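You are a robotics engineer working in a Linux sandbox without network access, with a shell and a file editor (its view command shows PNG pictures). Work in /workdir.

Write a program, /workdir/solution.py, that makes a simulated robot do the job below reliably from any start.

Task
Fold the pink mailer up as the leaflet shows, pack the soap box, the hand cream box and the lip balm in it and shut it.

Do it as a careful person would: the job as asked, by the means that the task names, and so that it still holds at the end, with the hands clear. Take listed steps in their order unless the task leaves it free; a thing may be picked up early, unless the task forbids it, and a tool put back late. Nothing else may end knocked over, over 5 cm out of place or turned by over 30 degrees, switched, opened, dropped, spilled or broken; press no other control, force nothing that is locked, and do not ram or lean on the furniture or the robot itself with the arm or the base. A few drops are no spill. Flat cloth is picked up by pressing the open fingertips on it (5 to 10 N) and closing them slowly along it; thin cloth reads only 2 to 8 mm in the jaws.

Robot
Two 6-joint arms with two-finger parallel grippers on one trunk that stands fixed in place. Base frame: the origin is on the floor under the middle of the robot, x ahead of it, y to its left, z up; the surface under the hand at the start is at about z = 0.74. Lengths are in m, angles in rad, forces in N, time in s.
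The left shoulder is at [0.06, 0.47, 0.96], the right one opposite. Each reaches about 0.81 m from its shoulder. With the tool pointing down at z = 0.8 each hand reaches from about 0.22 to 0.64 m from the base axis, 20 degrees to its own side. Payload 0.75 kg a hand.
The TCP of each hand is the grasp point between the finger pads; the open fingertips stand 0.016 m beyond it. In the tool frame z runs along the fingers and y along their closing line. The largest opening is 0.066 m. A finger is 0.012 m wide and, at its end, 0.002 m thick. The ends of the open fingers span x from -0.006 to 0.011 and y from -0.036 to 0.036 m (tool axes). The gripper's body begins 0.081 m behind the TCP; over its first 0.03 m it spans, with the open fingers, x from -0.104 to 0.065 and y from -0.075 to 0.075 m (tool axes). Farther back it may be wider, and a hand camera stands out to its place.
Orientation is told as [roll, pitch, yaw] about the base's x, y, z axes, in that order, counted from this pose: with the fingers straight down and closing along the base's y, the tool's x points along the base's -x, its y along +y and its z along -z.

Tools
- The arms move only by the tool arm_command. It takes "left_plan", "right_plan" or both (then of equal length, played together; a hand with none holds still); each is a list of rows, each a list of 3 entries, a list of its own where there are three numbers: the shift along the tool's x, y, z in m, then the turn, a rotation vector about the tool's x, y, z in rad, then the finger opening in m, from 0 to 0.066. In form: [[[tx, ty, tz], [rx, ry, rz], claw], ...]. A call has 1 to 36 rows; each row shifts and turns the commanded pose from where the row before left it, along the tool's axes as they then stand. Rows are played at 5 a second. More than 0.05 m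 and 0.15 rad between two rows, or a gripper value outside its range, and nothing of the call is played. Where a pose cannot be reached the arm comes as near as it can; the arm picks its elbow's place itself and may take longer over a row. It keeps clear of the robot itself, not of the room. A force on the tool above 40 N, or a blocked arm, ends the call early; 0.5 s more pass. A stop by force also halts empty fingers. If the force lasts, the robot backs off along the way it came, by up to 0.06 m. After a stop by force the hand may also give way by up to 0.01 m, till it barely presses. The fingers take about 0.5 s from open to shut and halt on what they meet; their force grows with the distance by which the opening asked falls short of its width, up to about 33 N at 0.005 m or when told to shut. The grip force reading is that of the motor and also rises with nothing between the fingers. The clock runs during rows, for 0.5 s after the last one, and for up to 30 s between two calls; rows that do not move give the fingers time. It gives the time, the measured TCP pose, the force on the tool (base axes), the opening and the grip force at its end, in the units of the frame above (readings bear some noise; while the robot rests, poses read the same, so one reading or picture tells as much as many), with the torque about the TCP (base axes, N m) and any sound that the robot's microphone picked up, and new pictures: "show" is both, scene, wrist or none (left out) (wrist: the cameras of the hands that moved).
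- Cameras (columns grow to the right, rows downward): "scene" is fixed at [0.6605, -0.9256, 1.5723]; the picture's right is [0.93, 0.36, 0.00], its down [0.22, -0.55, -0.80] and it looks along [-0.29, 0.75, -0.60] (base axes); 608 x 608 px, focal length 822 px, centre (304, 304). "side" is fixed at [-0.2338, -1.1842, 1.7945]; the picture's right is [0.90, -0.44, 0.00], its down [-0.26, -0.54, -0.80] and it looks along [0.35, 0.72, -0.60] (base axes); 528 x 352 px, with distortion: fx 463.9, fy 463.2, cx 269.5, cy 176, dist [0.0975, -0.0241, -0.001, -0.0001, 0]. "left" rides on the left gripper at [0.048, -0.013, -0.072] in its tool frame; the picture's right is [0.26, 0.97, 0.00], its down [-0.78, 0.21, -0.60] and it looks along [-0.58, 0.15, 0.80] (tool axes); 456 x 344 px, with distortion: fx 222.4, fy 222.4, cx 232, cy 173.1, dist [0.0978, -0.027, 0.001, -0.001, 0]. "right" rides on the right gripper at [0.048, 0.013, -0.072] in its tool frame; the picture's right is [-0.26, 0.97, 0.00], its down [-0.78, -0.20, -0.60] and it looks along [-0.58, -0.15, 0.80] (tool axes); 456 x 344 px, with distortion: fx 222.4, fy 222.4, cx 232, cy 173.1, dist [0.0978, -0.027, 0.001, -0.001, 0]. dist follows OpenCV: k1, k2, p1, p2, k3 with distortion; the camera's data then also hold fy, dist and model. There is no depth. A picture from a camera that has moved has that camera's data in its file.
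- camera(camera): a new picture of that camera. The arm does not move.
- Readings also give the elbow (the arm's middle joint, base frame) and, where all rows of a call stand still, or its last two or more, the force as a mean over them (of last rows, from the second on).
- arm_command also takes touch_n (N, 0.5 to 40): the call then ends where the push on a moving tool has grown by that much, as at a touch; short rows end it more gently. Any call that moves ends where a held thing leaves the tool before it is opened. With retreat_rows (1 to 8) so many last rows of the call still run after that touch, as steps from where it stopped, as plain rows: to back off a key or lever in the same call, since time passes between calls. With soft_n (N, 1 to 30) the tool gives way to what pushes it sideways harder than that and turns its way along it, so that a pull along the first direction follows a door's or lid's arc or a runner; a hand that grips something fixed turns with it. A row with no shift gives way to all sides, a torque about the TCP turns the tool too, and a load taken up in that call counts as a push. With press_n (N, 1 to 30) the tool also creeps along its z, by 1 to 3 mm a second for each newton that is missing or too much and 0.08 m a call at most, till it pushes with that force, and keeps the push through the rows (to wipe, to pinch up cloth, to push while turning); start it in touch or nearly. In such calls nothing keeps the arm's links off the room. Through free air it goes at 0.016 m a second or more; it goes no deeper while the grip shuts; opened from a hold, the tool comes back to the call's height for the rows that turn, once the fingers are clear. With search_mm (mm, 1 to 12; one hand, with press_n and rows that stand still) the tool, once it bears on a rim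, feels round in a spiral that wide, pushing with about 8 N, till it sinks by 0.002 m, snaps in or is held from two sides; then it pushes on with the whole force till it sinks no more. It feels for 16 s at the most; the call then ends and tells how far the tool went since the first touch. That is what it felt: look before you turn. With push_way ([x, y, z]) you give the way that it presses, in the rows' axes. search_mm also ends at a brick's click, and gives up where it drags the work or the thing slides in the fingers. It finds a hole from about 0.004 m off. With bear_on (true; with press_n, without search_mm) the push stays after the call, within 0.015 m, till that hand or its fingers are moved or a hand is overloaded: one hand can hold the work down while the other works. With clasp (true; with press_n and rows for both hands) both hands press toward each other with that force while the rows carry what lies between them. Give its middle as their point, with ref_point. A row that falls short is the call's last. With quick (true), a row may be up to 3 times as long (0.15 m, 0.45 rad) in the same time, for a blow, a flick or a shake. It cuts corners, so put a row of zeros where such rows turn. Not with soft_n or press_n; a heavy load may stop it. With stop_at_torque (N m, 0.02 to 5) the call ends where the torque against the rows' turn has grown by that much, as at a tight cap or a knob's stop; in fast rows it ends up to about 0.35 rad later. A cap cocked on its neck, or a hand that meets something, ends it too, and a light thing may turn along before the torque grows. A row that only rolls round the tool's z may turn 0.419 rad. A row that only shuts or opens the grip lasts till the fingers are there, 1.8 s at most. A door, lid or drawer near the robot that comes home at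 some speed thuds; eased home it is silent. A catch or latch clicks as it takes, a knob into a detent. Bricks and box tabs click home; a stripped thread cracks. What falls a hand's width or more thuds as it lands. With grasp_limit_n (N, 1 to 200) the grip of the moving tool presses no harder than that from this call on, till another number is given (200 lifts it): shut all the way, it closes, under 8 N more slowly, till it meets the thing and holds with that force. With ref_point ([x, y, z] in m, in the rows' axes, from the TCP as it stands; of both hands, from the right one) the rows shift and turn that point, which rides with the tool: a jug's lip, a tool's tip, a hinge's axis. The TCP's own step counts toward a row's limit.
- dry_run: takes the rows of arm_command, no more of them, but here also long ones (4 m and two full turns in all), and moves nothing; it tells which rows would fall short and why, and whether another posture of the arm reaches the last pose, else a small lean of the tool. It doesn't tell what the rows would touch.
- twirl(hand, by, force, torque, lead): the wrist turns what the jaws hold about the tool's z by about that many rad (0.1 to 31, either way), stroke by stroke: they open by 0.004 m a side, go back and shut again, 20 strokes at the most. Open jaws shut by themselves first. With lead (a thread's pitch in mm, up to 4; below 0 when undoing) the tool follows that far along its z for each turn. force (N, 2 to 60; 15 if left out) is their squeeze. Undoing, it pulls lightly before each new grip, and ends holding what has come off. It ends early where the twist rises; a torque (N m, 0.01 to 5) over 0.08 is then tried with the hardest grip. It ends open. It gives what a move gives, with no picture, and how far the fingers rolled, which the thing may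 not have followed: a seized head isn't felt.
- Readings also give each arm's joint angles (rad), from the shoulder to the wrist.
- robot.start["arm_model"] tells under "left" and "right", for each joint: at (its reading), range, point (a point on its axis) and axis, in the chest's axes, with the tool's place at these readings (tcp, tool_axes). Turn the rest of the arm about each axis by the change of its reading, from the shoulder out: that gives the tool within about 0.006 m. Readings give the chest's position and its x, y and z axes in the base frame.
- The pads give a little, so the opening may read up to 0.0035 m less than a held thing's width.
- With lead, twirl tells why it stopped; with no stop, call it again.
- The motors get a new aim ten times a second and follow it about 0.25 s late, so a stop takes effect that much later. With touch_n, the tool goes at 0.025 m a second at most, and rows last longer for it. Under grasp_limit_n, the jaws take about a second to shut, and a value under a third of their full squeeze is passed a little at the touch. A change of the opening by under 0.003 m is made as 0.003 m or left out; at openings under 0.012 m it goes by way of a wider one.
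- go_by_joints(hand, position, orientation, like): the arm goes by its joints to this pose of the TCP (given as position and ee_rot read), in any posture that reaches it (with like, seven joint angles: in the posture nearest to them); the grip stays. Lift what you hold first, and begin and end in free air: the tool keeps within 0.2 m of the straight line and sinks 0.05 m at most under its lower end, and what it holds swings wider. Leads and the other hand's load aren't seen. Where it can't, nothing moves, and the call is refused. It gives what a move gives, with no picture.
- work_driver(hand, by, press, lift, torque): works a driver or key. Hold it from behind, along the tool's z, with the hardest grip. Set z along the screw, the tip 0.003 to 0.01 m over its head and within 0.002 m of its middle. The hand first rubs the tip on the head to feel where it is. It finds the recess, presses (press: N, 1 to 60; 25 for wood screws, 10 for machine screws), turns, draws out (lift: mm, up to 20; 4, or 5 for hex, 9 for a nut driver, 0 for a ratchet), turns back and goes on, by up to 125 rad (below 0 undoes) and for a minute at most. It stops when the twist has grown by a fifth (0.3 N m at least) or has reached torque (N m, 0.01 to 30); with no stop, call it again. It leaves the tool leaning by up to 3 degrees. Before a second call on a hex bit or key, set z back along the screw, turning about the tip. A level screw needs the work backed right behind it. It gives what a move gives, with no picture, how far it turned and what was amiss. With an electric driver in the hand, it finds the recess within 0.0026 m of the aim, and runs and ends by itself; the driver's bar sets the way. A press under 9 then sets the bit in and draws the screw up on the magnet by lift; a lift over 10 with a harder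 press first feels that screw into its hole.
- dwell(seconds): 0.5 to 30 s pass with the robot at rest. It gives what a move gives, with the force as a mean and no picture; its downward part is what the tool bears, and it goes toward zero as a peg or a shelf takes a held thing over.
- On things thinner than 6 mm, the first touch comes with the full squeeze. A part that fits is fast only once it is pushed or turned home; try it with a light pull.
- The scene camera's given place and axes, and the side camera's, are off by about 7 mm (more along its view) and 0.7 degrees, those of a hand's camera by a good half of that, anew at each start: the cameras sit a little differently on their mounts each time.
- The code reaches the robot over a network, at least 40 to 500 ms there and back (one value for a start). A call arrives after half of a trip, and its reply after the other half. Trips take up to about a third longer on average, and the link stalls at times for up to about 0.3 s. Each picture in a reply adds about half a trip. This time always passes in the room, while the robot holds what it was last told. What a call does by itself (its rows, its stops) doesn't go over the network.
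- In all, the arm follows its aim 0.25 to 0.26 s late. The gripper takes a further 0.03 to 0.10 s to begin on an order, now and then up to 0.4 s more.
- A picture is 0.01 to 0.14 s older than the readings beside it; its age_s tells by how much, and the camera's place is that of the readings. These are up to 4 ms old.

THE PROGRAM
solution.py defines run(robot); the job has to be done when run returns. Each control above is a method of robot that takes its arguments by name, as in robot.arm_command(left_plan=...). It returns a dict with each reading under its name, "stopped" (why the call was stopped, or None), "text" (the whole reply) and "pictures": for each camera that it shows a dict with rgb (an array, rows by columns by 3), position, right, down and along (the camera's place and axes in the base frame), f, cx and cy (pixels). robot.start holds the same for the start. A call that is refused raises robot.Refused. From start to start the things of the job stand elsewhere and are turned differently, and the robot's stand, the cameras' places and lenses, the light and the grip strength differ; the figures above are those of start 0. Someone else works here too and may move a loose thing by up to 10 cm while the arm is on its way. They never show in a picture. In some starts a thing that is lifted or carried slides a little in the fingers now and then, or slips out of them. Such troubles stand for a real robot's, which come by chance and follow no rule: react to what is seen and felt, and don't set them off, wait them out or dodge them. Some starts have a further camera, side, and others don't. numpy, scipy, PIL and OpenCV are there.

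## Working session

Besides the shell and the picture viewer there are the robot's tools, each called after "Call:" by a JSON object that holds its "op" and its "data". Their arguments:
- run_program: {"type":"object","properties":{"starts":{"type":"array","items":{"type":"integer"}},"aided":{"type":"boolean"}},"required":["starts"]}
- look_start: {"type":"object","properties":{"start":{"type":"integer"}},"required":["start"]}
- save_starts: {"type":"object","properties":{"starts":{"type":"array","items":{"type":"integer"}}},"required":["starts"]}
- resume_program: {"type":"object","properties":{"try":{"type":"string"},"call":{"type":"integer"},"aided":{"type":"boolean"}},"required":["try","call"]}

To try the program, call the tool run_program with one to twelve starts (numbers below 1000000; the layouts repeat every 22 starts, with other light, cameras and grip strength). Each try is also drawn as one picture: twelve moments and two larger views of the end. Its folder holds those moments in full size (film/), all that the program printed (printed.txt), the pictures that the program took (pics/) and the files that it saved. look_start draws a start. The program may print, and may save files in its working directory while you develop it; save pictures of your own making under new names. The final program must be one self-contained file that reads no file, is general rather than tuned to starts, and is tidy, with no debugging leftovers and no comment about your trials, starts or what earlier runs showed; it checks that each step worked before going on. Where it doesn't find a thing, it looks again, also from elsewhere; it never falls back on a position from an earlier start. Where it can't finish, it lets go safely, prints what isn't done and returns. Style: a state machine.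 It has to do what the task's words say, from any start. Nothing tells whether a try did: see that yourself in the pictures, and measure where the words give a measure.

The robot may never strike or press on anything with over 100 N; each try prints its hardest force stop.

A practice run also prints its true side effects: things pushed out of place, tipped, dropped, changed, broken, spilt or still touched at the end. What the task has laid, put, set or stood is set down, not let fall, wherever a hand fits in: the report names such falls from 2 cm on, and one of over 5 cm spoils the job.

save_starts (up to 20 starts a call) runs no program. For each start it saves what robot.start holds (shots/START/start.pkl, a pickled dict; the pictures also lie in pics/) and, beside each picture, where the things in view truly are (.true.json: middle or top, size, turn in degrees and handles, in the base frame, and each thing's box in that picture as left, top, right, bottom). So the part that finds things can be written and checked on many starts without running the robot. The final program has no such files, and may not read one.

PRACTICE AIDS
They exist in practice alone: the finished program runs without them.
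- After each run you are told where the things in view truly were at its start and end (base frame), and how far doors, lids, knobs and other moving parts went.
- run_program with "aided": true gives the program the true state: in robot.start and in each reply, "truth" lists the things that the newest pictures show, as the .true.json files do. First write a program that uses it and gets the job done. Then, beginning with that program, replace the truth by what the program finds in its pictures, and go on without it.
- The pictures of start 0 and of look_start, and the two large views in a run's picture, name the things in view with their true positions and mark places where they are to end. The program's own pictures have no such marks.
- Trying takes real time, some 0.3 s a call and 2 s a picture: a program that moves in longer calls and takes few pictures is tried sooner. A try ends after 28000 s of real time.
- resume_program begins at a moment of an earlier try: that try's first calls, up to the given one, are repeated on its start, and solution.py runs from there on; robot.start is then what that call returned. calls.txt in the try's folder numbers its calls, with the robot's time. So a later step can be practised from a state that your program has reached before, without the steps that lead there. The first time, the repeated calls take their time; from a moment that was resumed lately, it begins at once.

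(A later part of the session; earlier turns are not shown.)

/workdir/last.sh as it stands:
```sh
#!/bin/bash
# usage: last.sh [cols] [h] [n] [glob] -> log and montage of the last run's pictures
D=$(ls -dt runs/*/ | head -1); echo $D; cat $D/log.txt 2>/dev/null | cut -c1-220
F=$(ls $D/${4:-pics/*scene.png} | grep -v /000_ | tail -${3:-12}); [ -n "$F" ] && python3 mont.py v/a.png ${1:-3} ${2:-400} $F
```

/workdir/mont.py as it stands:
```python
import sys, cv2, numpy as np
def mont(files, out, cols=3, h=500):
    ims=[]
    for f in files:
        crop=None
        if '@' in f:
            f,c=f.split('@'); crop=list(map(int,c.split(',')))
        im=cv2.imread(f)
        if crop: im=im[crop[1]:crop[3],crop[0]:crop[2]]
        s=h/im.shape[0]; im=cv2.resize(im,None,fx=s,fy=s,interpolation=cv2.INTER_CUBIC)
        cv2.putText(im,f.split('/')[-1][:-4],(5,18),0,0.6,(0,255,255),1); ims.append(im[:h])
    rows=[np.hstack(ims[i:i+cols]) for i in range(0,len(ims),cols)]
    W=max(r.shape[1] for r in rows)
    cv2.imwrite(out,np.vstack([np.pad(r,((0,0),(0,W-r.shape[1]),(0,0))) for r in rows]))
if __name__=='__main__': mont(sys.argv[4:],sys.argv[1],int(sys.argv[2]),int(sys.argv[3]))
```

Call:
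{"op": "resume_program", "data": {"try": "023_start9", "call": 71, "aided": true}}

```text
start 9: the program ran to its end; ended at 197 s after 44 calls; force stops 0; side effects: none; picture: runs/025_start9/film.png
truly, at the start (base frame, m): pink mailer middle [0.342, 0.004, 0.741], turned -90.0 degrees; soap box middle [0.456, -0.199, 0.748], turned -177.0 degrees; pink mailer inside top [0.346, 0.005, 0.743], turned -90.0 degrees; hand cream box middle [0.344, -0.295, 0.748], turned 63.0 degrees; lip balm middle [0.6, 0.242, 0.748], turned 17.0 degrees; caddy handle middle [0.375, -0.405, 0.812], turned -180.0 degrees; pink mailer left outer wall middle [0.342, 0.134, 0.741], turned to -0.0 degrees (shut 90.0, open 0.0); pink mailer left wall top middle [0.341, 0.169, 0.741], turned to 0.0 degrees (shut 90.0, open 0.0); pink mailer left front ear middle [0.255, 0.124, 0.741], turned to -0.0 degrees (shut 90.0, open 0.0); pink mailer left inner wall middle [0.341, 0.204, 0.741], turned to 0.0 degrees (shut 90.0, open 0.0); pink mailer left back ear middle [0.428, 0.125, 0.741], turned to 0.0 degrees (shut 90.0, open 0.0); pink mailer right inner wall middle [0.344, -0.195, 0.741], turned to 0.0 degrees (shut 90.0, open 0.0); pink mailer right wall top middle [0.343, -0.16, 0.741], turned to 0.0 degrees (shut 90.0, open 0.0); pink mailer front wall middle [0.255, 0.004, 0.741], turned to 0.0 degrees (shut 90.0, open 0.0); pink mailer right back ear middle [0.43, -0.115, 0.741], turned to 0.0 degrees (shut 90.0, open 0.0); pink mailer back wall middle [0.431, 0.005, 0.741], turned to -0.0 degrees (shut 90.0, open 0.0)
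truly, at the end (base frame, m): pink mailer middle [0.362, 0.016, 0.741], turned -99.0 degrees; soap box middle [0.47, -0.202, 0.748], turned 176.0 degrees; pink mailer inside top [0.366, 0.015, 0.743], turned -99.0 degrees; hand cream box middle [0.344, -0.295, 0.748], turned 63.0 degrees; lip balm middle [0.6, 0.242, 0.748], turned 17.0 degrees; pink mailer right lid wing middle [0.436, -0.108, 0.854], turned to 1.0 degrees (shut 90.0, open 0.0); pink mailer left lid wing middle [0.467, 0.11, 0.856], turned to 13.4 degrees (shut 90.0, open 0.0); pink mailer right back ear middle [0.407, -0.113, 0.77], turned to -0.9 degrees (shut 90.0, open 0.0); pink mailer tuck flap middle [0.483, -0.004, 0.931], turned to 0.0 degrees (shut 90.0, open 0.0); pink mailer left back ear middle [0.446, 0.124, 0.77], turned to -0.3 degrees (shut 90.0, open 0.0); pink mailer lid middle [0.454, 0.001, 0.853], turned to -4.1 degrees (shut 90.0, open 0.0); pink mailer left wall top middle [0.389, 0.179, 0.742], turned to 1.1 degrees (shut 90.0, open 0.0); pink mailer left outer wall middle [0.384, 0.144, 0.742], turned to 0.5 degrees (shut 90.0, open 0.0); pink mailer left inner wall middle [0.395, 0.212, 0.743], turned to 0.5 degrees (shut 90.0, open 0.0); pink mailer right wall top middle [0.335, -0.147, 0.742], turned to 0.1 degrees (shut 90.0, open 0.0); pink mailer right inner wall middle [0.329, -0.18, 0.742], turned to -0.2 degrees (shut 90.0, open 0.0)
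truly, parts that move: pink mailer left outer wall turns from 90 (shut) to 0 (open) degrees: -0 at the start, -0 to 2.2 on the way, 0.5 at the end; pink mailer left wall top turns from 90 (shut) to 0 (open) degrees: 0 at the start, 0 to 1.1 on the way, 1.1 at the end; pink mailer left front ear turns from 90 (shut) to 0 (open) degrees: -0 at the start, -0 to 1.4 on the way, 1.4 at the end; pink mailer left inner wall turns from 90 (shut) to 0 (open) degrees: 0 at the start, 0 to 0.5 on the way, 0.5 at the end; pink mailer left back ear turns from 90 (shut) to 0 (open) degrees: 0 at the start, -5.9 to 0 on the way, -0.3 at the end; pink mailer right inner wall turns from 90 (shut) to 0 (open) degrees: 0 at the start, -0.2 to 0 on the way, -0.2 at the end; pink mailer right wall top turns from 90 (shut) to 0 (open) degrees: 0 at the start, 0 to 0.3 on the way, 0.1 at the end; pink mailer front wall turns from 90 (shut) to 0 (open) degrees: 0 at the start, 0 to 0 on the way, 0 at the end
```

```bash
cd /workdir && ./last.sh 3 450 3 'seen*.jpg'
```

```text
runs/025_start9/
#83 ready l tip [123.5  99.1  60.1] lag [-0.5  0.2 -0.2] F [-1.3  0.6 -0.1] gap 13.8
#84 pinched l tip [121.4  96.8  63.9] lag [-0.3  1.2 -2. ] F [-2.8  1.6  1.2] gap 1.9
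#85 (118, -24, 0, 2, 9) l tip [33.2 99.7 85.4] lag [-5.  -1.6 -2.7] F [ 3.4 -0.3 10.2] gap 2.7
  #87 T: ([0.387, 0.009, 0.741], -1, 0) L.lid wing 4, back 109, lid -10, R.front ear 1
  #92 T: ([0.387, 0.009, 0.741], -1, 0) L.lid wing 4, R.lid wing 1, lid -10, back 109, R.back ear 1
#93 (130, -24, 0, 1, 9) l tip [ 15.2 100.9  77.6] lag [-3.4 -2.8 -2.6] F [ 2.2 -0.2  8.1] gap 2.7
  #95 T: ([0.386, 0.009, 0.741], -1, 0) L.lid wing 4, R.lid wing 1, lid -12, back 123
#96 (143, -24, 0, 1, 9) l tip [-0.7 99.5 64.8] lag [-2.8 -1.5 -1.7] F [-0.9  3.9 12.8] gap 3.0
  #98 T: ([0.386, 0.007, 0.741], -1, 0) L.lid wing 4, L.back ear -2, lid -13, R.lid wing 1, back 137
  #100 T: ([0.386, 0.007, 0.741], -1, 0) L.lid wing 4, L.back ear -6, lid -14, R.lid wing 1, back 138
  #102 T: ([0.386, 0.007, 0.741], -1, 0) L.lid wing 4, L.back ear -6, lid -14, R.lid wing 1, back 138
  #104 T: ([0.386, 0.007, 0.741], -1, 0) L.lid wing 4, L.back ear -6, lid -14, R.lid wing 1, back 139
#105 (85, -16, 0, 0, 0) l tip [71.7 96.5 88.2] lag [ 1.7  1.5 -1. ] F [-1.8  0.9  0.4] gap 1.9
  #107 T: ([0.361, 0.016, 0.75], -10, 4) L.lid wing 10, R.lid wing 1, lid -4, L.outer 2, L.top 1, back 74
  #115 SEEN 0.359 0.013 -9 share 0.87 n 1234 err -3 -3 -0| back 75/? lid -7/-4 L.wing 13/13
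== checkpoint back call 115 t=196.2
```

```bash
cd /workdir && ls -la && wc -l src/*
```

```text
total 164
drwxr-xr-x  9 agent agent  4096 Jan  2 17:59 .
drwxr-xr-x 22 root  root   4096 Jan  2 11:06 ..
drwxr-xr-x  2 agent agent  4096 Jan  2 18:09 __pycache__
-rw-r--r--  1 agent agent   167 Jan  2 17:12 build.py
-rw-r--r--  1 agent agent  2736 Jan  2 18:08 clear.py
-rw-r--r--  1 agent agent  4356 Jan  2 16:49 dev.py
-rw-r--r--  1 agent agent  2327 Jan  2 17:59 dry.py
-rw-r--r--  1 agent agent  1072 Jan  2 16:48 geo.py
-rw-r--r--  1 agent agent  3346 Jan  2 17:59 harness.py
-rwxr-xr-x  1 agent agent   305 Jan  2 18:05 last.sh
-rw-r--r--  1 agent agent 43095 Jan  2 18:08 lib.py
-rw-r--r--  1 agent agent   744 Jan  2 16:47 mont.py
drwxr-xr-x  2 agent agent  4096 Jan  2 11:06 pics
drwxr-xr-x 25 agent agent  4096 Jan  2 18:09 runs
drwxr-xr-x 24 agent agent  4096 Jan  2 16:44 shots
-rw-r--r--  1 agent agent   162 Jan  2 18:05 solution.py
drwxr-xr-x  2 agent agent  4096 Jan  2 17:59 src
drwxr-xr-x  3 agent agent  4096 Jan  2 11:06 start0
-rw-r--r--  1 agent agent  1419 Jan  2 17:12 t1.py
-rw-r--r--  1 agent agent  2701 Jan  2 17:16 t2.py
-rw-r--r--  1 agent agent   794 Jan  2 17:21 t3.py
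-rw-r--r--  1 agent agent  3019 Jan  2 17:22 t4.py
-rw-r--r--  1 agent agent  1505 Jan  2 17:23 t5.py
-rw-r--r--  1 agent agent   946 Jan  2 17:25 t6.py
-rw-r--r--  1 agent agent   788 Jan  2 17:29 t7.py
-rw-r--r--  1 agent agent   470 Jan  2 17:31 t8.py
-rw-r--r--  1 agent agent   116 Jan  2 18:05 t9.py
drwxr-xr-x  2 agent agent  4096 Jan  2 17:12 v
-rw-r--r--  1 agent agent   892 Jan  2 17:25 viz.py
   38 src/a_head.py
   89 src/b_model.py
  202 src/c_vision.py
  256 src/d_arm.py
  109 src/e_eyes.py
  180 src/f_job.py
    1 src/z_dev.py
  875 total
```

```bash
cd /workdir && cat src/a_head.py src/b_model.py
```

```text
from typing import NamedTuple

import cv2
import numpy as np
from scipy.optimize import least_squares
from scipy.spatial.transform import Rotation

TABLE = 0.74
SIDE = {'left': 1, 'right': -1}
DOWN = np.diag([-1.0, 1.0, -1.0])


def vec(*values):
    return np.array(values, float)


def unit(a):
    return np.asarray(a, float) / np.linalg.norm(a)


def turn(rotvec):
    return cv2.Rodrigues(np.asarray(rotvec, float))[0]


def rotvec_of(matrix):
    return Rotation.from_matrix(matrix).as_rotvec()


def rx(degrees):
    return turn(vec(np.radians(degrees), 0, 0))


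def ry(degrees):
    return turn(vec(0, np.radians(degrees), 0))


def rz(degrees):
    return turn(vec(0, 0, np.radians(degrees)))
# ---------------------------------------------------------------- shapes
# Mailer frame: origin on the table under the middle of the base, u toward the
# lid, v to the left, w up. Outlines and places in this frame are in mm.

CARD = 3.0
HALF_DEPTH, HALF_WIDTH, HEIGHT = 56.5, 98.3, 63.0


class Plate:
    """A prism: its outline, and points along the rims of both faces with the rims' directions (m)."""

    def __init__(self, outline, thickness):
        self.outline = np.array([(u, v, 0) for u, v in outline]) / 1000
        self.half = vec(0, 0, thickness / 2000)
        points, ways = [], []
        for a, b in zip(self.outline, np.roll(self.outline, -1, axis=0)):
            count = max(1, round(np.linalg.norm(b - a) / 0.004))
            points += [a + (b - a) * (i + 0.5) / count for i in range(count)]
            ways += [unit(b - a)] * count
        self.rim, self.ways = np.vstack([points + self.half, points - self.half]), np.vstack([ways, ways])


def mirrored(half):
    return half + [(u, -v) for u, v in half[::-1]]


def make_panels():
    """name: (parent, point on the hinge, hinge axis, plate), all on the flat blank"""
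    panels = {
        'base': (None, (0, 0), (1, 0), mirrored([(-56.5, 98.3), (56.5, 98.3)])),
        'front': ('base', (-56.5, 0), (0, 1), mirrored([(-109, 3), (-112, 8), (-119, 10), (-119, 95), (-56.5, 95)])),
        'back': ('base', (56.5, 0), (0, -1), mirrored([(56.5, 95), (119.4, 95)])),
        'lid': ('back', (119.4, 0), (0, -1), mirrored([(119.4, 87.5), (229.1, 87.5)])),
        'tuck': ('lid', (229.1, 0), (0, -1), mirrored([(229.1, 86), (266, 86), (273, 84.6), (279, 80.7),
                                                      (283, 75), (284.5, 68)])),
    }
    ear = [(60, 95), (60, 142), (63, 145), (103, 145), (116, 122), (118, 95)]
    sides = {
        'front ear': ('front', 95, [(-u, v) for u, v in ear]),
        'back ear': ('back', 95, ear),
        'outer': ('base', 98.3, [(-56.5, 98.3), (-56.5, 161.3), (56.5, 161.3), (56.5, 98.3)]),
        'top': ('{} outer', 161.3, [(-53, 161.3), (-53, 168.3), (53, 168.3), (53, 161.3)]),
        'inner': ('{} top', 168.3, [(-53, 168.3), (-50.5, 229), (-39, 229), (-38, 232), (-22, 232), (-21, 229),
                                    (21, 229), (22, 232), (38, 232), (39, 229), (50.5, 229), (53, 168.3)]),
        'wing': ('lid', 87.5, [(121, 87.5), (123, 98), (131, 111), (145, 124), (170, 140), (199, 141), (220, 87.5)]),
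    }
    for hand, s in SIDE.items():
        for name, (parent, v0, outline) in sides.items():
            panels[f'{hand} {name}'] = (parent.format(hand), (0, s * v0), (s, 0), [(u, s * v) for u, v in outline])
    return {name: (parent, vec(*point, 0) / 1000, vec(*axis, 0), Plate(outline, CARD))
            for name, (parent, point, axis, outline) in panels.items()}


PANELS = make_panels()


class Mailer:
    """Where the mailer lies (x, y in m, yaw in degrees) and how far each crease is folded (degrees)."""
    name = 'mailer'

    def __init__(self, x, y, yaw, folds=None):
        self.x, self.y, self.yaw = x, y, yaw
        self.folds = dict.fromkeys(PANELS, 0.0) | (folds or {})
        self.origin, self.axes = vec(x, y, TABLE), rz(yaw)

    def moved(self, x, y, yaw):
        return Mailer(self.x + x, self.y + y, self.yaw + yaw, self.folds)

    def folded(self, folds):
        return Mailer(self.x, self.y, self.yaw, self.folds | folds)

    def point(self, u, v, w):
        return self.origin + self.axes @ vec(u, v, w) / 1000

    def local(self, point):
        return (point - self.origin) @ self.axes * 1000

    def frames(self):
        """For each panel (R, t), which carry its place on the flat blank into the base frame."""
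        out = {'base': (self.axes, self.point(0, 0, CARD / 2))}
        for name, (parent, point, axis, _) in PANELS.items():
            if parent:
                R, t = out[parent]
                fold = turn(axis * np.radians(self.folds[name]))
                out[name] = R @ fold, t + R @ (point - fold @ point)
        return out

    def plates(self):
        return [(PANELS[name][3], R, t) for name, (R, t) in self.frames().items()]
```

```bash
cd /workdir && cat src/d_arm.py
```

```text
# ---------------------------------------------------------------- the arms

OPEN = 0.066
JOINTS = [0, 1, 3, 4, 5, 6]
STIFFNESS = vec(90, 230, 250, 45, 85, 15)


def tool_axes(toward_wrist, closing):
    """The tool's axes, from the direction of the wrist as seen from the fingertips and the rough closing line."""
    z = -unit(toward_wrist)
    x = unit(np.cross(closing, z))
    return np.column_stack([x, np.cross(z, x), z])


class Aim(NamedTuple):
    """A true pose of a hand, told by a fingertip: that on the tool's +y or -y side, or (0) the point between them.

    push is the force (N, base axes) that the fingertip is to exert there.
    """
    point: np.ndarray
    axes: np.ndarray
    gap: float
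    finger: int = 0
    push: np.ndarray = vec(0, 0, 0)

    @property
    def tcp(self):
        return self.point - self.axes @ vec(0.004, self.finger * self.gap / 2, 0.016)

    def told_by(self, finger):
        return self._replace(point=self.point + self.axes[:, 1] * (finger - self.finger) * self.gap / 2, finger=finger)

    def shifted(self, shift):
        return self._replace(point=self.point + shift)

    def toward(self, other, share):
        start = self.told_by(other.finger)
        return Aim(start.point + (other.point - start.point) * share,
                   turn(rotvec_of(other.axes @ start.axes.T) * share) @ start.axes,
                   start.gap + (other.gap - start.gap) * share, other.finger,
                   start.push + (other.push - start.push) * share)


class Arm:
    """One arm: its kinematics, the errors of its readings, and the lead that makes up for its joints' friction."""

    def __init__(self, hand, start):
        self.hand, self.side = hand, SIDE[hand]
        model = start['arm_model'][hand]
        chest, frame = np.array(start['chest position']), np.array(start['chest axes'])
        self.rest = np.array(model['at'])[JOINTS]
        self.limits = np.array(model['range'])[JOINTS].T
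        self.pivots = chest + np.array(model['point'])[JOINTS] @ frame
        self.hinges = np.array([unit(axis) for axis in np.array(model['axis'])[JOINTS] @ frame])
        self.rest_tcp = chest + np.array(model['tcp']) @ frame
        self.rest_axes = Rotation.from_matrix((np.array(model['tool_axes']) @ frame).T).as_matrix()
        self.offsets, self.calibrated, self.mount = np.zeros(6), np.zeros(6), np.zeros(6)
        self.band, self.sag = np.radians([0.3, 0.6, 0.5, 0.35, 0.3, 0.4]), np.zeros(6)
        self.note(start)
        self.halt(self.gap)

    def note(self, reply):
        self.joints = np.array(reply[f'{self.hand}_joint angles'])[JOINTS]
        self.gap = float(np.clip(reply[f'{self.hand}_finger_gap'], 0, OPEN))
        self.force = np.array(reply[f'{self.hand}_wrist_force'])

    def halt(self, gap):
        """Takes the pose that is read for the one that was commanded."""
        self.sent, self.wanted = self.joints.copy(), self.joints.copy()
        self.drift, self.trim, self.load = np.zeros(6), np.zeros(6), np.zeros(6)
        self.aim = self.where()._replace(gap=gap)

    def set_offsets(self, offsets):
        """Takes new errors for the joints' readings; the hand stays where it is."""
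        self.offsets = offsets
        self.aim = self.pose_at(self.wanted, self.aim.gap).told_by(self.aim.finger)._replace(push=self.aim.push)

    def forward(self, joints):
        """The TCP's place and axes, and their Jacobian."""
        R, t, hinges, pivots = np.eye(3), np.zeros(3), [], []
        for hinge, pivot, angle in zip(self.hinges, self.pivots, joints - self.rest):
            hinges.append(R @ hinge)
            pivots.append(R @ pivot + t)
            step = turn(hinges[-1] * angle)
            R, t = step @ R, step @ (t - pivots[-1]) + pivots[-1]
        tcp = R @ self.rest_tcp + t
        return tcp, R @ self.rest_axes, np.hstack([np.cross(hinges, tcp - np.array(pivots)), hinges]).T

    def inverse(self, aim, joints):
        """The readings, near the given ones, at which the hand truly stands at the aim, or as near as it comes."""
        low, high = self.limits + vec(0.05, -0.05)[:, None]
        low[2] = 0.3
        for _ in range(12):
            tcp, axes, jacobian = self.forward(joints + self.offsets)
            scale = vec(1, 1, 1, 0.1, 0.1, 0.1)
            miss, jacobian = np.r_[aim.tcp - tcp, rotvec_of(aim.axes @ axes.T)] * scale, jacobian * scale[:, None]
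            if np.linalg.norm(miss) < 1e-4:
                break
            step = np.linalg.solve(jacobian.T @ jacobian + 2e-5 * np.eye(6), jacobian.T @ miss)
            if joints[2] + step[2] < low[2]:
                jacobian[:, 2] = 0
                step = np.linalg.solve(jacobian.T @ jacobian + 2e-4 * np.eye(6), jacobian.T @ miss)
            joints = np.clip(joints + step, low, high)
        return joints

    def pose_at(self, joints, gap):
        tcp, axes, _ = self.forward(joints + self.offsets)
        return Aim(tcp + axes @ vec(0.004, 0, 0.016), axes, gap)

    def miss(self, aim, joints):
        """How far (m) the hand stands from the aim at these readings; a turn counts as its arc at 0.1 m."""
        pose = self.pose_at(joints, aim.gap)
        return np.linalg.norm(pose.tcp - aim.tcp) + 0.1 * np.linalg.norm(rotvec_of(pose.axes @ aim.axes.T))

    def posture(self, aim):
        """The readings that reach the aim with the wrist bent the usual way."""
        found = []
        for roll in 0, -2, 2:
            joints = np.r_[self.rest[:5], roll]
            start = self.pose_at(joints, aim.gap)
            for share in np.linspace(0.2, 1, 5):
                joints = self.inverse(start.toward(aim, share), joints)
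            if joints[4] < 0:
                joints[3:] = joints[3] - np.copysign(np.pi, joints[3]), -joints[4], joints[5] - np.copysign(np.pi, joints[5])
                joints = self.inverse(aim, joints)
            found.append(joints)
            if self.miss(aim, joints) < 0.001:
                break
        return min(found, key=lambda joints: self.miss(aim, joints))

    def route(self, aims):
        """Fills in aims between the given ones where the hand has to turn far, so that its wrist can follow."""
        last, joints, out = self.aim, self.wanted, []
        for aim in aims:
            goal = self.posture(aim)
            count = int(np.abs(goal - joints)[3:].max() / 0.4) + 1
            for share in np.linspace(0, 1, count + 1)[1:-1]:
                out.append(last.told_by(0).toward(aim.told_by(0), share)._replace(
                    axes=self.forward(joints + (goal - joints) * share + self.offsets)[1]))
            out.append(aim)
            last, joints = aim, goal
        return out

    def where(self, finger=0):
        """Where the hand truly is."""
        return self.pose_at(self.joints, self.gap).told_by(finger)

    def lag(self):
        """From the hand to its aim."""
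        return self.aim.tcp - self.where().tcp

    def command(self, aim):
        """Carries the command on to the aim; gives the joint angles and the opening to ask for."""
        joints = self.inverse(aim, self.wanted)
        load = self.forward(joints)[2].T @ np.r_[aim.push, np.cross(aim.point - aim.tcp, aim.push)] / STIFFNESS
        self.drift = np.clip(self.drift + (joints + load - self.wanted - self.load) / np.radians(0.15), -1, 1)
        self.trim *= np.exp(-np.abs(joints - self.wanted) / 0.05)
        self.aim, self.wanted, self.load = aim, joints, load
        return joints + load + self.sag + self.band * self.drift + self.trim, float(np.clip(aim.gap, 0, OPEN))

    def row(self, joints):
        """The shift and the turn from the last command to these joint angles."""
        before, axes, _ = self.forward(self.sent)
        after, new_axes, _ = self.forward(joints)
        return (after - before) @ axes, rotvec_of(axes.T @ new_axes)

    def learn_friction(self):
        """After a move through free air: how far the joints trail."""
        miss = np.clip(self.wanted + self.trim - self.joints, -0.01, 0.01) * (np.abs(self.drift) > 0.99)
        self.sag += 0.1 * miss
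        self.band = np.clip(self.band + 0.15 * miss * self.drift, 0.002, 0.03)

    def correct(self):
        """Sets the next row to take up what is left between the hand and its aim."""
        miss = self.wanted - self.joints
        way = np.where(np.abs(miss) > np.radians(0.06), np.sign(miss), 0)
        self.trim += np.where(way * self.drift > 0.99, miss, 0)
        self.drift = np.where(way != 0, way, self.drift)


class Blocked(Exception):
    """A hand was stopped on its way."""


class Hands:
    """Moves the two arms along straight lines between aims."""

    def __init__(self, robot):
        self.robot = robot
        self.left, self.right = Arm('left', robot.start), Arm('right', robot.start)
        self.reply = robot.start
        self.clicks = 0

    def other(self, arm):
        return self.right if arm is self.left else self.left

    def note(self, reply):
        self.reply = reply
        self.clicks += 'click' in reply['text']
        self.left.note(reply)
        self.right.note(reply)

    @staticmethod
    def add_rows(rows, commands):
        """Adds the row, or as many as its length needs, that takes each arm to its command."""
        steps = [arm.row(joints) for arm, (joints, _) in commands.items()]
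        count = 1 + int(max(max(np.linalg.norm(shift) / 0.045, np.linalg.norm(turned) / 0.135) for shift, turned in steps))
        for arm, (joints, gap) in commands.items():
            for between in np.linspace(arm.sent, joints, count + 1)[1:]:
                shift, turned = arm.row(between)
                rows[arm].append([shift.tolist(), turned.tolist(), gap])
                arm.sent = between

    def play(self, paths, step=0.03, rest=0, **options):
        """Takes each arm through its aims, side by side, by at most step (m) a row; rest rows stand still."""
        stages = [dict(zip(paths, aims)) for aims in zip(*paths.values())]
        rows = {arm: [] for arm in paths}
        for stage in stages:
            starts = {arm: arm.aim.told_by(aim.finger) for arm, aim in stage.items()}
            count = int(np.ceil(max(max(np.linalg.norm(aim.point - starts[arm].point) / step,
                                        np.linalg.norm(aim.tcp - starts[arm].tcp) / 0.033,
                                        np.linalg.norm(aim.push - starts[arm].push) / 6,
                                        np.linalg.norm(rotvec_of(aim.axes.T @ starts[arm].axes)) / 0.1, 1)
                                    for arm, aim in stage.items()) - 1e-6))
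            for i in range(1, count + 1):
                self.add_rows(rows, {arm: arm.command(starts[arm].toward(aim, i / count)) for arm, aim in stage.items()})
        for arm, plan in rows.items():
            plan += [[[0, 0, 0], [0, 0, 0], plan[-1][2]]] * rest
        length = len(next(iter(rows.values())))
        for first in range(0, length, 36):
            plans = {f'{arm.hand}_plan': plan[first:first + 36] for arm, plan in rows.items()}
            now = {name: value for name, value in options.items() if name != 'show' or first + 36 >= length}
            self.note(self.robot.arm_command(**plans, **now))
            if self.reply['stopped']:
                for arm in paths:
                    arm.halt(plans[f'{arm.hand}_plan'][-1][2])
                raise Blocked(self.reply['stopped'])

    def go(self, arm, *aims, **options):
        self.play({arm: aims}, **options)

    def travel(self, arm, *aims, **options):
        """A move that ends in free air."""
        self.go(arm, *arm.route(aims), **options)
        arm.learn_friction()

    def settle(self, arm, tolerance=0.0012):
        """Brings a hand in free air to within the tolerance of its aim."""
        for _ in range(4):
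            if np.linalg.norm(arm.lag()) < tolerance:
                break
            arm.correct()
            self.go(arm, arm.aim)

    def wait(self, seconds):
        self.note(self.robot.dwell(seconds=seconds))
```

```bash
cd /workdir && cat src/e_eyes.py src/f_job.py
```

```text
# ---------------------------------------------------------------- looking

PLAY = np.radians([0.15, 0.2, 0.2, 0.7, 0.5, 0.5])


class Eyes:
    """Takes pictures and keeps the cameras' true poses."""

    def __init__(self, robot, hands):
        self.robot, self.hands = robot, hands
        self.room = {name: None for name in ('scene', 'side') if name in robot.start['pictures']}
        self.in_tool = {}
        for arm in hands.left, hands.right:
            tcp, axes, _ = arm.forward(arm.joints)
            position, camera = View(robot.start['pictures'][arm.hand]).given
            self.in_tool[arm] = (position - tcp) @ axes, axes.T @ camera

    def from_room(self):
        views = []
        for name, pose in self.room.items():
            views.append(View(self.robot.camera(camera=name)['pictures'][name]))
            views[-1].name, views[-1].arm, views[-1].pose = name, None, pose or views[-1].given
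        return views

    def from_hand(self, arm):
        reply = self.robot.camera(camera=arm.hand)
        view = View(reply['pictures'][arm.hand])
        tcp, axes, _ = arm.forward(arm.joints)
        view.name, view.arm, view.joints, view.gap = arm.hand, arm, arm.joints, arm.gap
        view.in_tool = (view.given[0] - tcp) @ axes, axes.T @ view.given[1]
        view.pose = self.hand_camera(view, arm.offsets)
        return view

    @staticmethod
    def hand_camera(view, offsets):
        tcp, axes, _ = view.arm.forward(view.joints + offsets)
        position, turned = nudged(view.in_tool, view.arm.mount)
        return tcp + axes @ position, axes @ turned

    def calibrate(self, views, blank):
        """Measures the errors of arms and cameras against the flat blank. Gives the blank's place, or None."""
        arms = self.hands.left, self.hands.right
        for arm in arms:
            mounts = [fit_mount(view, view.in_tool, view.gap) for view in views if view.arm is arm]
            mounts = [mount for mount in mounts if mount is not None]
            if not mounts:
                return None
            arm.mount = np.median(mounts, axis=0)
        measured = []
        for view in views:
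            rough = self.hand_camera(view, view.arm.offsets) if view.arm else view.given
            sigmas = [0.012] * 3 + [0.05 if view.arm else 0.015] * 3
            reaches = (40, 30, 24, 16, 10, 6, 4, 3) if view.arm else (20, 14, 10, 6, 4, 3)
            fit = refine([view], lambda p: (blank, [nudged(rough, p)]), sigmas, reaches)
            if fit.share > 0.6 and fit.agree > 60:
                if view.arm:
                    tcp, _, jacobian = view.arm.forward(view.joints)
                    jacobian[:3] += np.cross(jacobian[3:].T, rough[0] - tcp).T
                    spread = (jacobian * PLAY ** 2) @ jacobian.T + np.diag([0.0007] * 3 + [0.002] * 3) ** 2
                else:
                    spread = np.diag([0.008] * 3 + [0.012] * 3) ** 2
                whiten = np.linalg.inv(np.linalg.cholesky(fit.covariance + spread))
                measured.append((view, nudged(rough, fit.values), whiten))
        if any(sum(view.arm is arm for view, _, _ in measured) < 3 for arm in arms):
            return None

        def carried(pose, change):
            return blank.origin + vec(*change[:2], 0) + rz(change[2]) @ (pose[0] - blank.origin), rz(change[2]) @ pose[1]

        def residuals(x):
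            offsets = dict(zip(arms, (x[3:9], x[9:15])))
            out = [x[3:] / np.radians(2)]
            for view, pose, whiten in measured:
                model = self.hand_camera(view, offsets[view.arm]) if view.arm else view.given
                seen = carried(pose, x)
                out.append(whiten @ np.r_[model[0] - seen[0], rotvec_of(model[1] @ seen[1].T)])
            for arm in arms:
                joints = np.mean([view.joints for view in views if view.arm is arm], axis=0)
                out.append(arm.forward(joints)[2][:3] @ offsets[arm] / 0.006)
            return np.concatenate(out)

        x = least_squares(residuals, np.zeros(15), loss='soft_l1', f_scale=2, x_scale='jac').x
        for arm, offsets in zip(arms, (x[3:9], x[9:15])):
            arm.calibrated = offsets
            arm.set_offsets(offsets)
        self.room.update({view.name: carried(pose, x) for view, pose, _ in measured if not view.arm})
        return blank.moved(*x[:3])

    def track(self, views, mailer, slack=0.01, folds=None):
        """Fits the mailer's place (known within slack, m) and the named folds (known within so many degrees)."""
        folds = folds or {}
        first = 3 + len(folds)

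        def state_of(p):
            changes = p[first:].reshape(-1, 6)
            poses = [self.hand_camera(view, view.arm.calibrated + change) if view.arm else nudged(view.pose, change)
                     for view, change in zip(views, changes)]
            return mailer.moved(*p[:3]).folded({name: mailer.folds[name] + d for name, d in zip(folds, p[3:])}), poses

        sigmas = [slack, slack, slack * 400, *folds.values()]
        for view in views:
            sigmas += list(PLAY) if view.arm else [0.001] * 6 if self.room[view.name] else [0.008] * 6
        fit = refine(views, state_of, sigmas, (30, 22, 16, 10, 6, 4, 3))
        found, poses = state_of(fit.values)
        for view, pose, change in zip(views, poses, fit.values[first:].reshape(-1, 6)):
            view.pose = pose
            if view.arm and fit.share > 0.6:
                view.arm.set_offsets(view.arm.calibrated + change)
        return found, fit
# ---------------------------------------------------------------- the job

class Job:
    def __init__(self, robot):
        self.robot = robot
        self.hands = Hands(robot)
        self.eyes = Eyes(robot, self.hands)
        self.left, self.right = self.hands.left, self.hands.right
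        self.mailer = None

    def at(self, place, wrist, closing, gap=OPEN, finger=0, push=(0, 0, 0)):
        """An aim told in the mailer's frame (mm)."""
        return Aim(self.mailer.point(*place), self.mailer.axes @ tool_axes(wrist, closing), gap, finger,
                   self.mailer.axes @ push)

    def parked(self, arm):
        return Aim(vec(0.32, 0.3 * arm.side, 0.98), DOWN, OPEN)

    def survey(self):
        self.mailer = search_blank([View(picture) for picture in self.robot.start['pictures'].values()])
        self.hands.play({arm: [self.parked(arm)] for arm in (self.left, self.right)})
        views = self.eyes.from_room()
        x, y = self.mailer.x, self.mailer.y
        for arm in (self.left, self.right):
            s = arm.side
            for (u, v, w), wrist, closing in (((30, 150, 170), (0.4, 0.1, 1), (0, 1, 0)),
                                              ((-20, 90, 130), (0.1, 0.6, 1), (0, 1, 0)),
                                              ((0, 90, 150), (-0.3, 0.1, 1), (s, 0, 0)),
                                              ((60, 170, 170), (0.1, 0.2, 1), (s, 0, 0))):
                axes = tool_axes(vec(1, s, 1) * wrist, closing)
                self.hands.travel(arm, Aim(vec(x, y, TABLE) + vec(u, s * v, w) / 1000, axes, OPEN))
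                views.append(self.eyes.from_hand(arm))
            self.hands.travel(arm, self.parked(arm))
        self.mailer = self.eyes.calibrate(views, self.mailer)
        return views

    def on(self, panel, folds, place, wrist, closing, gap, finger=0, push=(0, 0, 0)):
        """An aim that rides on a panel: told on the flat blank, from the card's middle plane (mm)."""
        R, t = self.mailer.folded(folds).frames()[panel]
        return Aim(R @ place / 1000 + t, R @ tool_axes(wrist, closing), gap, finger, R @ push)

    def bear(self, arm, push):
        """Aims at where the fingertip has got to, so that it exerts just the given force (mailer's axes)."""
        self.hands.go(arm, arm.aim._replace(point=arm.where(arm.aim.finger).point, push=self.mailer.axes @ push))

    def land(self, arm, aim, force):
        """Lowers a fingertip onto the surface at the aim and presses on it."""
        self.hands.travel(arm, aim.shifted(vec(0, 0, 0.008)), step=0.02)
        self.hands.settle(arm, 0.002)
        self.hands.go(arm, aim._replace(push=vec(0, 0, -5)), step=0.004)
        self.bear(arm, (0, 0, -force))

    def hold(self, arm, u, v, wrist, closing, force):
        aim = self.at((u, v, CARD), wrist, closing, 0)
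        self.hands.travel(arm, arm.aim.shifted(vec(0, 0, 0.04)), aim.shifted(vec(0, 0, 0.05)))
        self.land(arm, aim, force)

    def let_go(self, arm, height=0.04):
        self.hands.go(arm, arm.aim._replace(push=vec(0, 0, 0)), arm.aim._replace(push=vec(0, 0, 0)).shifted(vec(0, 0, height)), step=0.015)

    def lift_edge(self, arm, edge, inward, width, closing, angle, lean=(0, 0, 0), force=11):
        """Lifts a flat flap by the friction of a fingertip on its edge, so that its crease keeps it off the table."""
        inward, up = vec(*inward, 0), vec(0, 0, 1)
        finger = -int(np.sign(np.dot(closing, inward)))
        wrist = up - 0.33 * inward + lean
        start = self.at(vec(*edge, 0.5) - 8 * inward, wrist, closing, OPEN, finger)
        self.hands.travel(arm, start.shifted(vec(0, 0, 0.05)))
        self.land(arm, start, 2.5)
        st(self, 'landed', arm)
        height = self.mailer.local(arm.aim.point)[2]
        self.hands.go(arm, *[self.at(vec(*edge, height) + depth * inward, wrist, closing, OPEN, finger, push * inward - 3 * up)
                             for depth, push in ((0, 0), (2, force / 2), (2, force))], step=0.003, rest=1)
        st(self, 'at edge', arm)
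        hinge = self.mailer.local(arm.where(finger).point) + width * inward
        self.hands.go(arm, *[self.at(hinge + width * (up * np.sin(a) - inward * np.cos(a)) + 5 * up, wrist, closing, OPEN, finger,
                                     force * inward * np.cos(a / 1.3)) for a in np.radians(np.linspace(0, angle, 8))], step=0.005)
        st(self, 'lifted', arm)
        truth(self, (arm.hand,))
        away = arm.where(finger).shifted(self.mailer.axes @ (0.01 * up - 0.012 * inward))
        self.hands.go(arm, away, away.shifted(self.mailer.axes @ (-0.03 * inward)), step=0.015)

    def viewpoint(self, arm, target, toward_camera, distance):
        """The aim at which a hand's camera looks at the target (mailer's frame, mm), with the fingers below it."""
        along = -self.mailer.axes @ unit(toward_camera)
        down = unit(vec(0, 0, -1) + along * along[2])
        position, axes = self.eyes.in_tool[arm]
        tool = np.column_stack([np.cross(-down, along), -down, along]) @ axes.T
        tcp = self.mailer.point(*target) - along * distance / 1000 - tool @ position
        return Aim(tcp + tool @ vec(0.004, 0, 0.016), tool, OPEN)

    def look(self, arms=(), slack=0.01, **folds):
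        views = self.eyes.from_room() + [self.eyes.from_hand(arm) for arm in arms]
        self.mailer, fit = self.eyes.track(views, self.mailer, slack, {name.replace('_', ' '): spread for name, spread in folds.items()})
        seen(self, fit, views)
        return fit

    def on_wing(self, state, grip, gap, push=(0, 0, 0), off=0):
        (back, lid, wing), (place, slant, finger) = state, grip
        aim = self.on('left wing', {'back': back, 'lid': lid, 'left wing': wing}, (place, 98, -1.5 - off), (slant, 1, 0),
                      (0, 0, -finger), gap, finger)
        return aim._replace(push=self.mailer.axes @ push)

    def lift_wing(self):
        L, R = self.left, self.right
        self.hold(R, 150, -50, (-0.35, -0.45, 1), (1, -0.8, 0), 24)
        self.lift_edge(L, (184, 140.5), (0, -1), 53, (0, 1, 0), 50)
        self.mailer = self.mailer.folded({'left wing': 24})
        self.let_go(R)
        self.look([L], 0.003, left_wing=15)

    def pinch_wing(self, grip, angle):
        L, folds, (place, slant, _) = self.left, self.mailer.folds, grip
        state = folds['back'], folds['lid'], angle
        under = self.on_wing(state, grip, OPEN, off=2)
        outside = under._replace(point=self.on('left wing', {'left wing': 0}, (place + 25 * slant, 152, 3), (0, 1, 0), (0, 0, 1), 0).point)
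        if folds['back'] > 20:
            outside = outside.shifted(self.mailer.frames()['lid'][0] @ vec(0, 0, -0.012))
        self.hands.travel(L, outside.shifted(vec(0, 0.02, 0.05)), outside)
        self.hands.settle(L, 0.002)
        self.hands.go(L, under, step=0.01)
        self.hands.go(L, *[self.on_wing(state, grip, gap, off=4) for gap in (0.05, 0.035, 0.02, 0.014)])
        self.hands.settle(L, 0.002)
        st(self, 'ready', L)
        self.hands.go(L, self.on_wing(state, grip, 0), rest=3)
        st(self, 'pinched', L)
        self.grip = grip

    def bend_wing(self, *states, step=0.01):
        self.hands.go(self.left, *[self.on_wing(state[:3], self.grip, 0, (-state[3], 0, -state[4])) for state in states], step=step)
        self.mailer = self.mailer.folded(dict(zip(('back', 'lid', 'left wing'), states[-1])))
        st(self, f'{states[-1]}', self.left)
        truth(self, ('scene', 'right'))

    def carry(self, x, y, yaw):
        start, aims = self.mailer, []
        state = [start.folds[name] for name in ('back', 'lid', 'left wing')]
        for share in np.linspace(0, 1, 6)[1:]:
            self.mailer = start.moved(*(vec(x - start.x, y - start.y, yaw - start.yaw) * share))
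            aims.append(self.on_wing(state, self.grip, 0).shifted(vec(0, 0, 0.004)))
        self.hands.go(self.left, *aims, step=0.012)
        truth(self)

    def drop_wing(self):
        L = self.left
        self.hands.go(L, L.aim.told_by(0)._replace(gap=0.03), rest=2)
        self.hands.go(L, L.aim.shifted(-0.075 * L.aim.axes[:, 2]))

    def raise_back(self):
        L, R = self.left, self.right
        self.hold(R, -10, -125, (-0.1, -0.45, 1), (0, 1, 0), 24)
        self.pinch_wing((172, 0.2, 1), 58)
        self.bend_wing((15, 0, 50, 0, 0), (30, 3, 42, 0, 0), (45, 6, 30, 0, 1), (60, 8, 22, 0, 3), (75, 8, 10, 0, 4), (88, 8, 0, 0, 5))
        self.hands.wait(3)
        self.bend_wing((75, 5, 5, 0, 3), (60, 2, 10, 0, 0), (45, 0, 10, 0, 0))
        self.let_go(R, 0.08)
        self.carry(0.39, 0, 0)
        self.drop_wing()
        self.hands.travel(R, self.viewpoint(R, (40, 0, 30), (-0.3, -1, 1.1), 330))
        self.hands.travel(L, self.viewpoint(L, (40, 0, 30), (-0.3, 1, 1.1), 330))
        self.look([L, R], 0.02, back=15, lid=10, left_wing=15)

    def fold_back(self):
        L, R = self.left, self.right
        self.hold(R, -35, 10, (-0.8, -0.15, 1), (-0.87, 0.5, 0), 24)
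        self.pinch_wing((145, 0.7, -1), 25)
        self.bend_wing((60, -5, 20, 1, 0), (75, -12, 15, 2, 2), (90, -18, 10, 3, 4), (105, -22, 5, 3, 6), (118, -24, 0, 2, 9))
        self.hands.go(R, R.aim._replace(push=vec(0, 0, 0)))
        self.hands.go(R, R.aim.shifted(self.mailer.axes @ vec(-0.015, -0.01, 0.025)), R.aim.shifted(self.mailer.axes @ vec(-0.04, -0.15, 0.09)))
        self.hands.travel(R, self.viewpoint(R, (40, 0, 30), (-0.3, -1, 1.1), 330))
        truth(self, ('scene', 'right'))
        self.bend_wing((130, -24, 0, 1, 9))
        self.bend_wing((143, -24, 0, 1, 9))
        for _ in range(3):
            self.hands.wait(10)
            truth(self)
        self.bend_wing((125, -22, 0, 0, 5), (110, -20, 0, 0, 2), (95, -18, 0, 0, 0), (85, -16, 0, 0, 0))
        self.drop_wing()
        self.hands.travel(R, self.viewpoint(R, (40, 0, 30), (-0.3, -1, 1.1), 330))
        self.hands.travel(L, self.viewpoint(L, (40, 0, 30), (-0.3, 1, 1.1), 330))
        self.look([L, R], 0.01, back=15, lid=15, left_wing=15)
```

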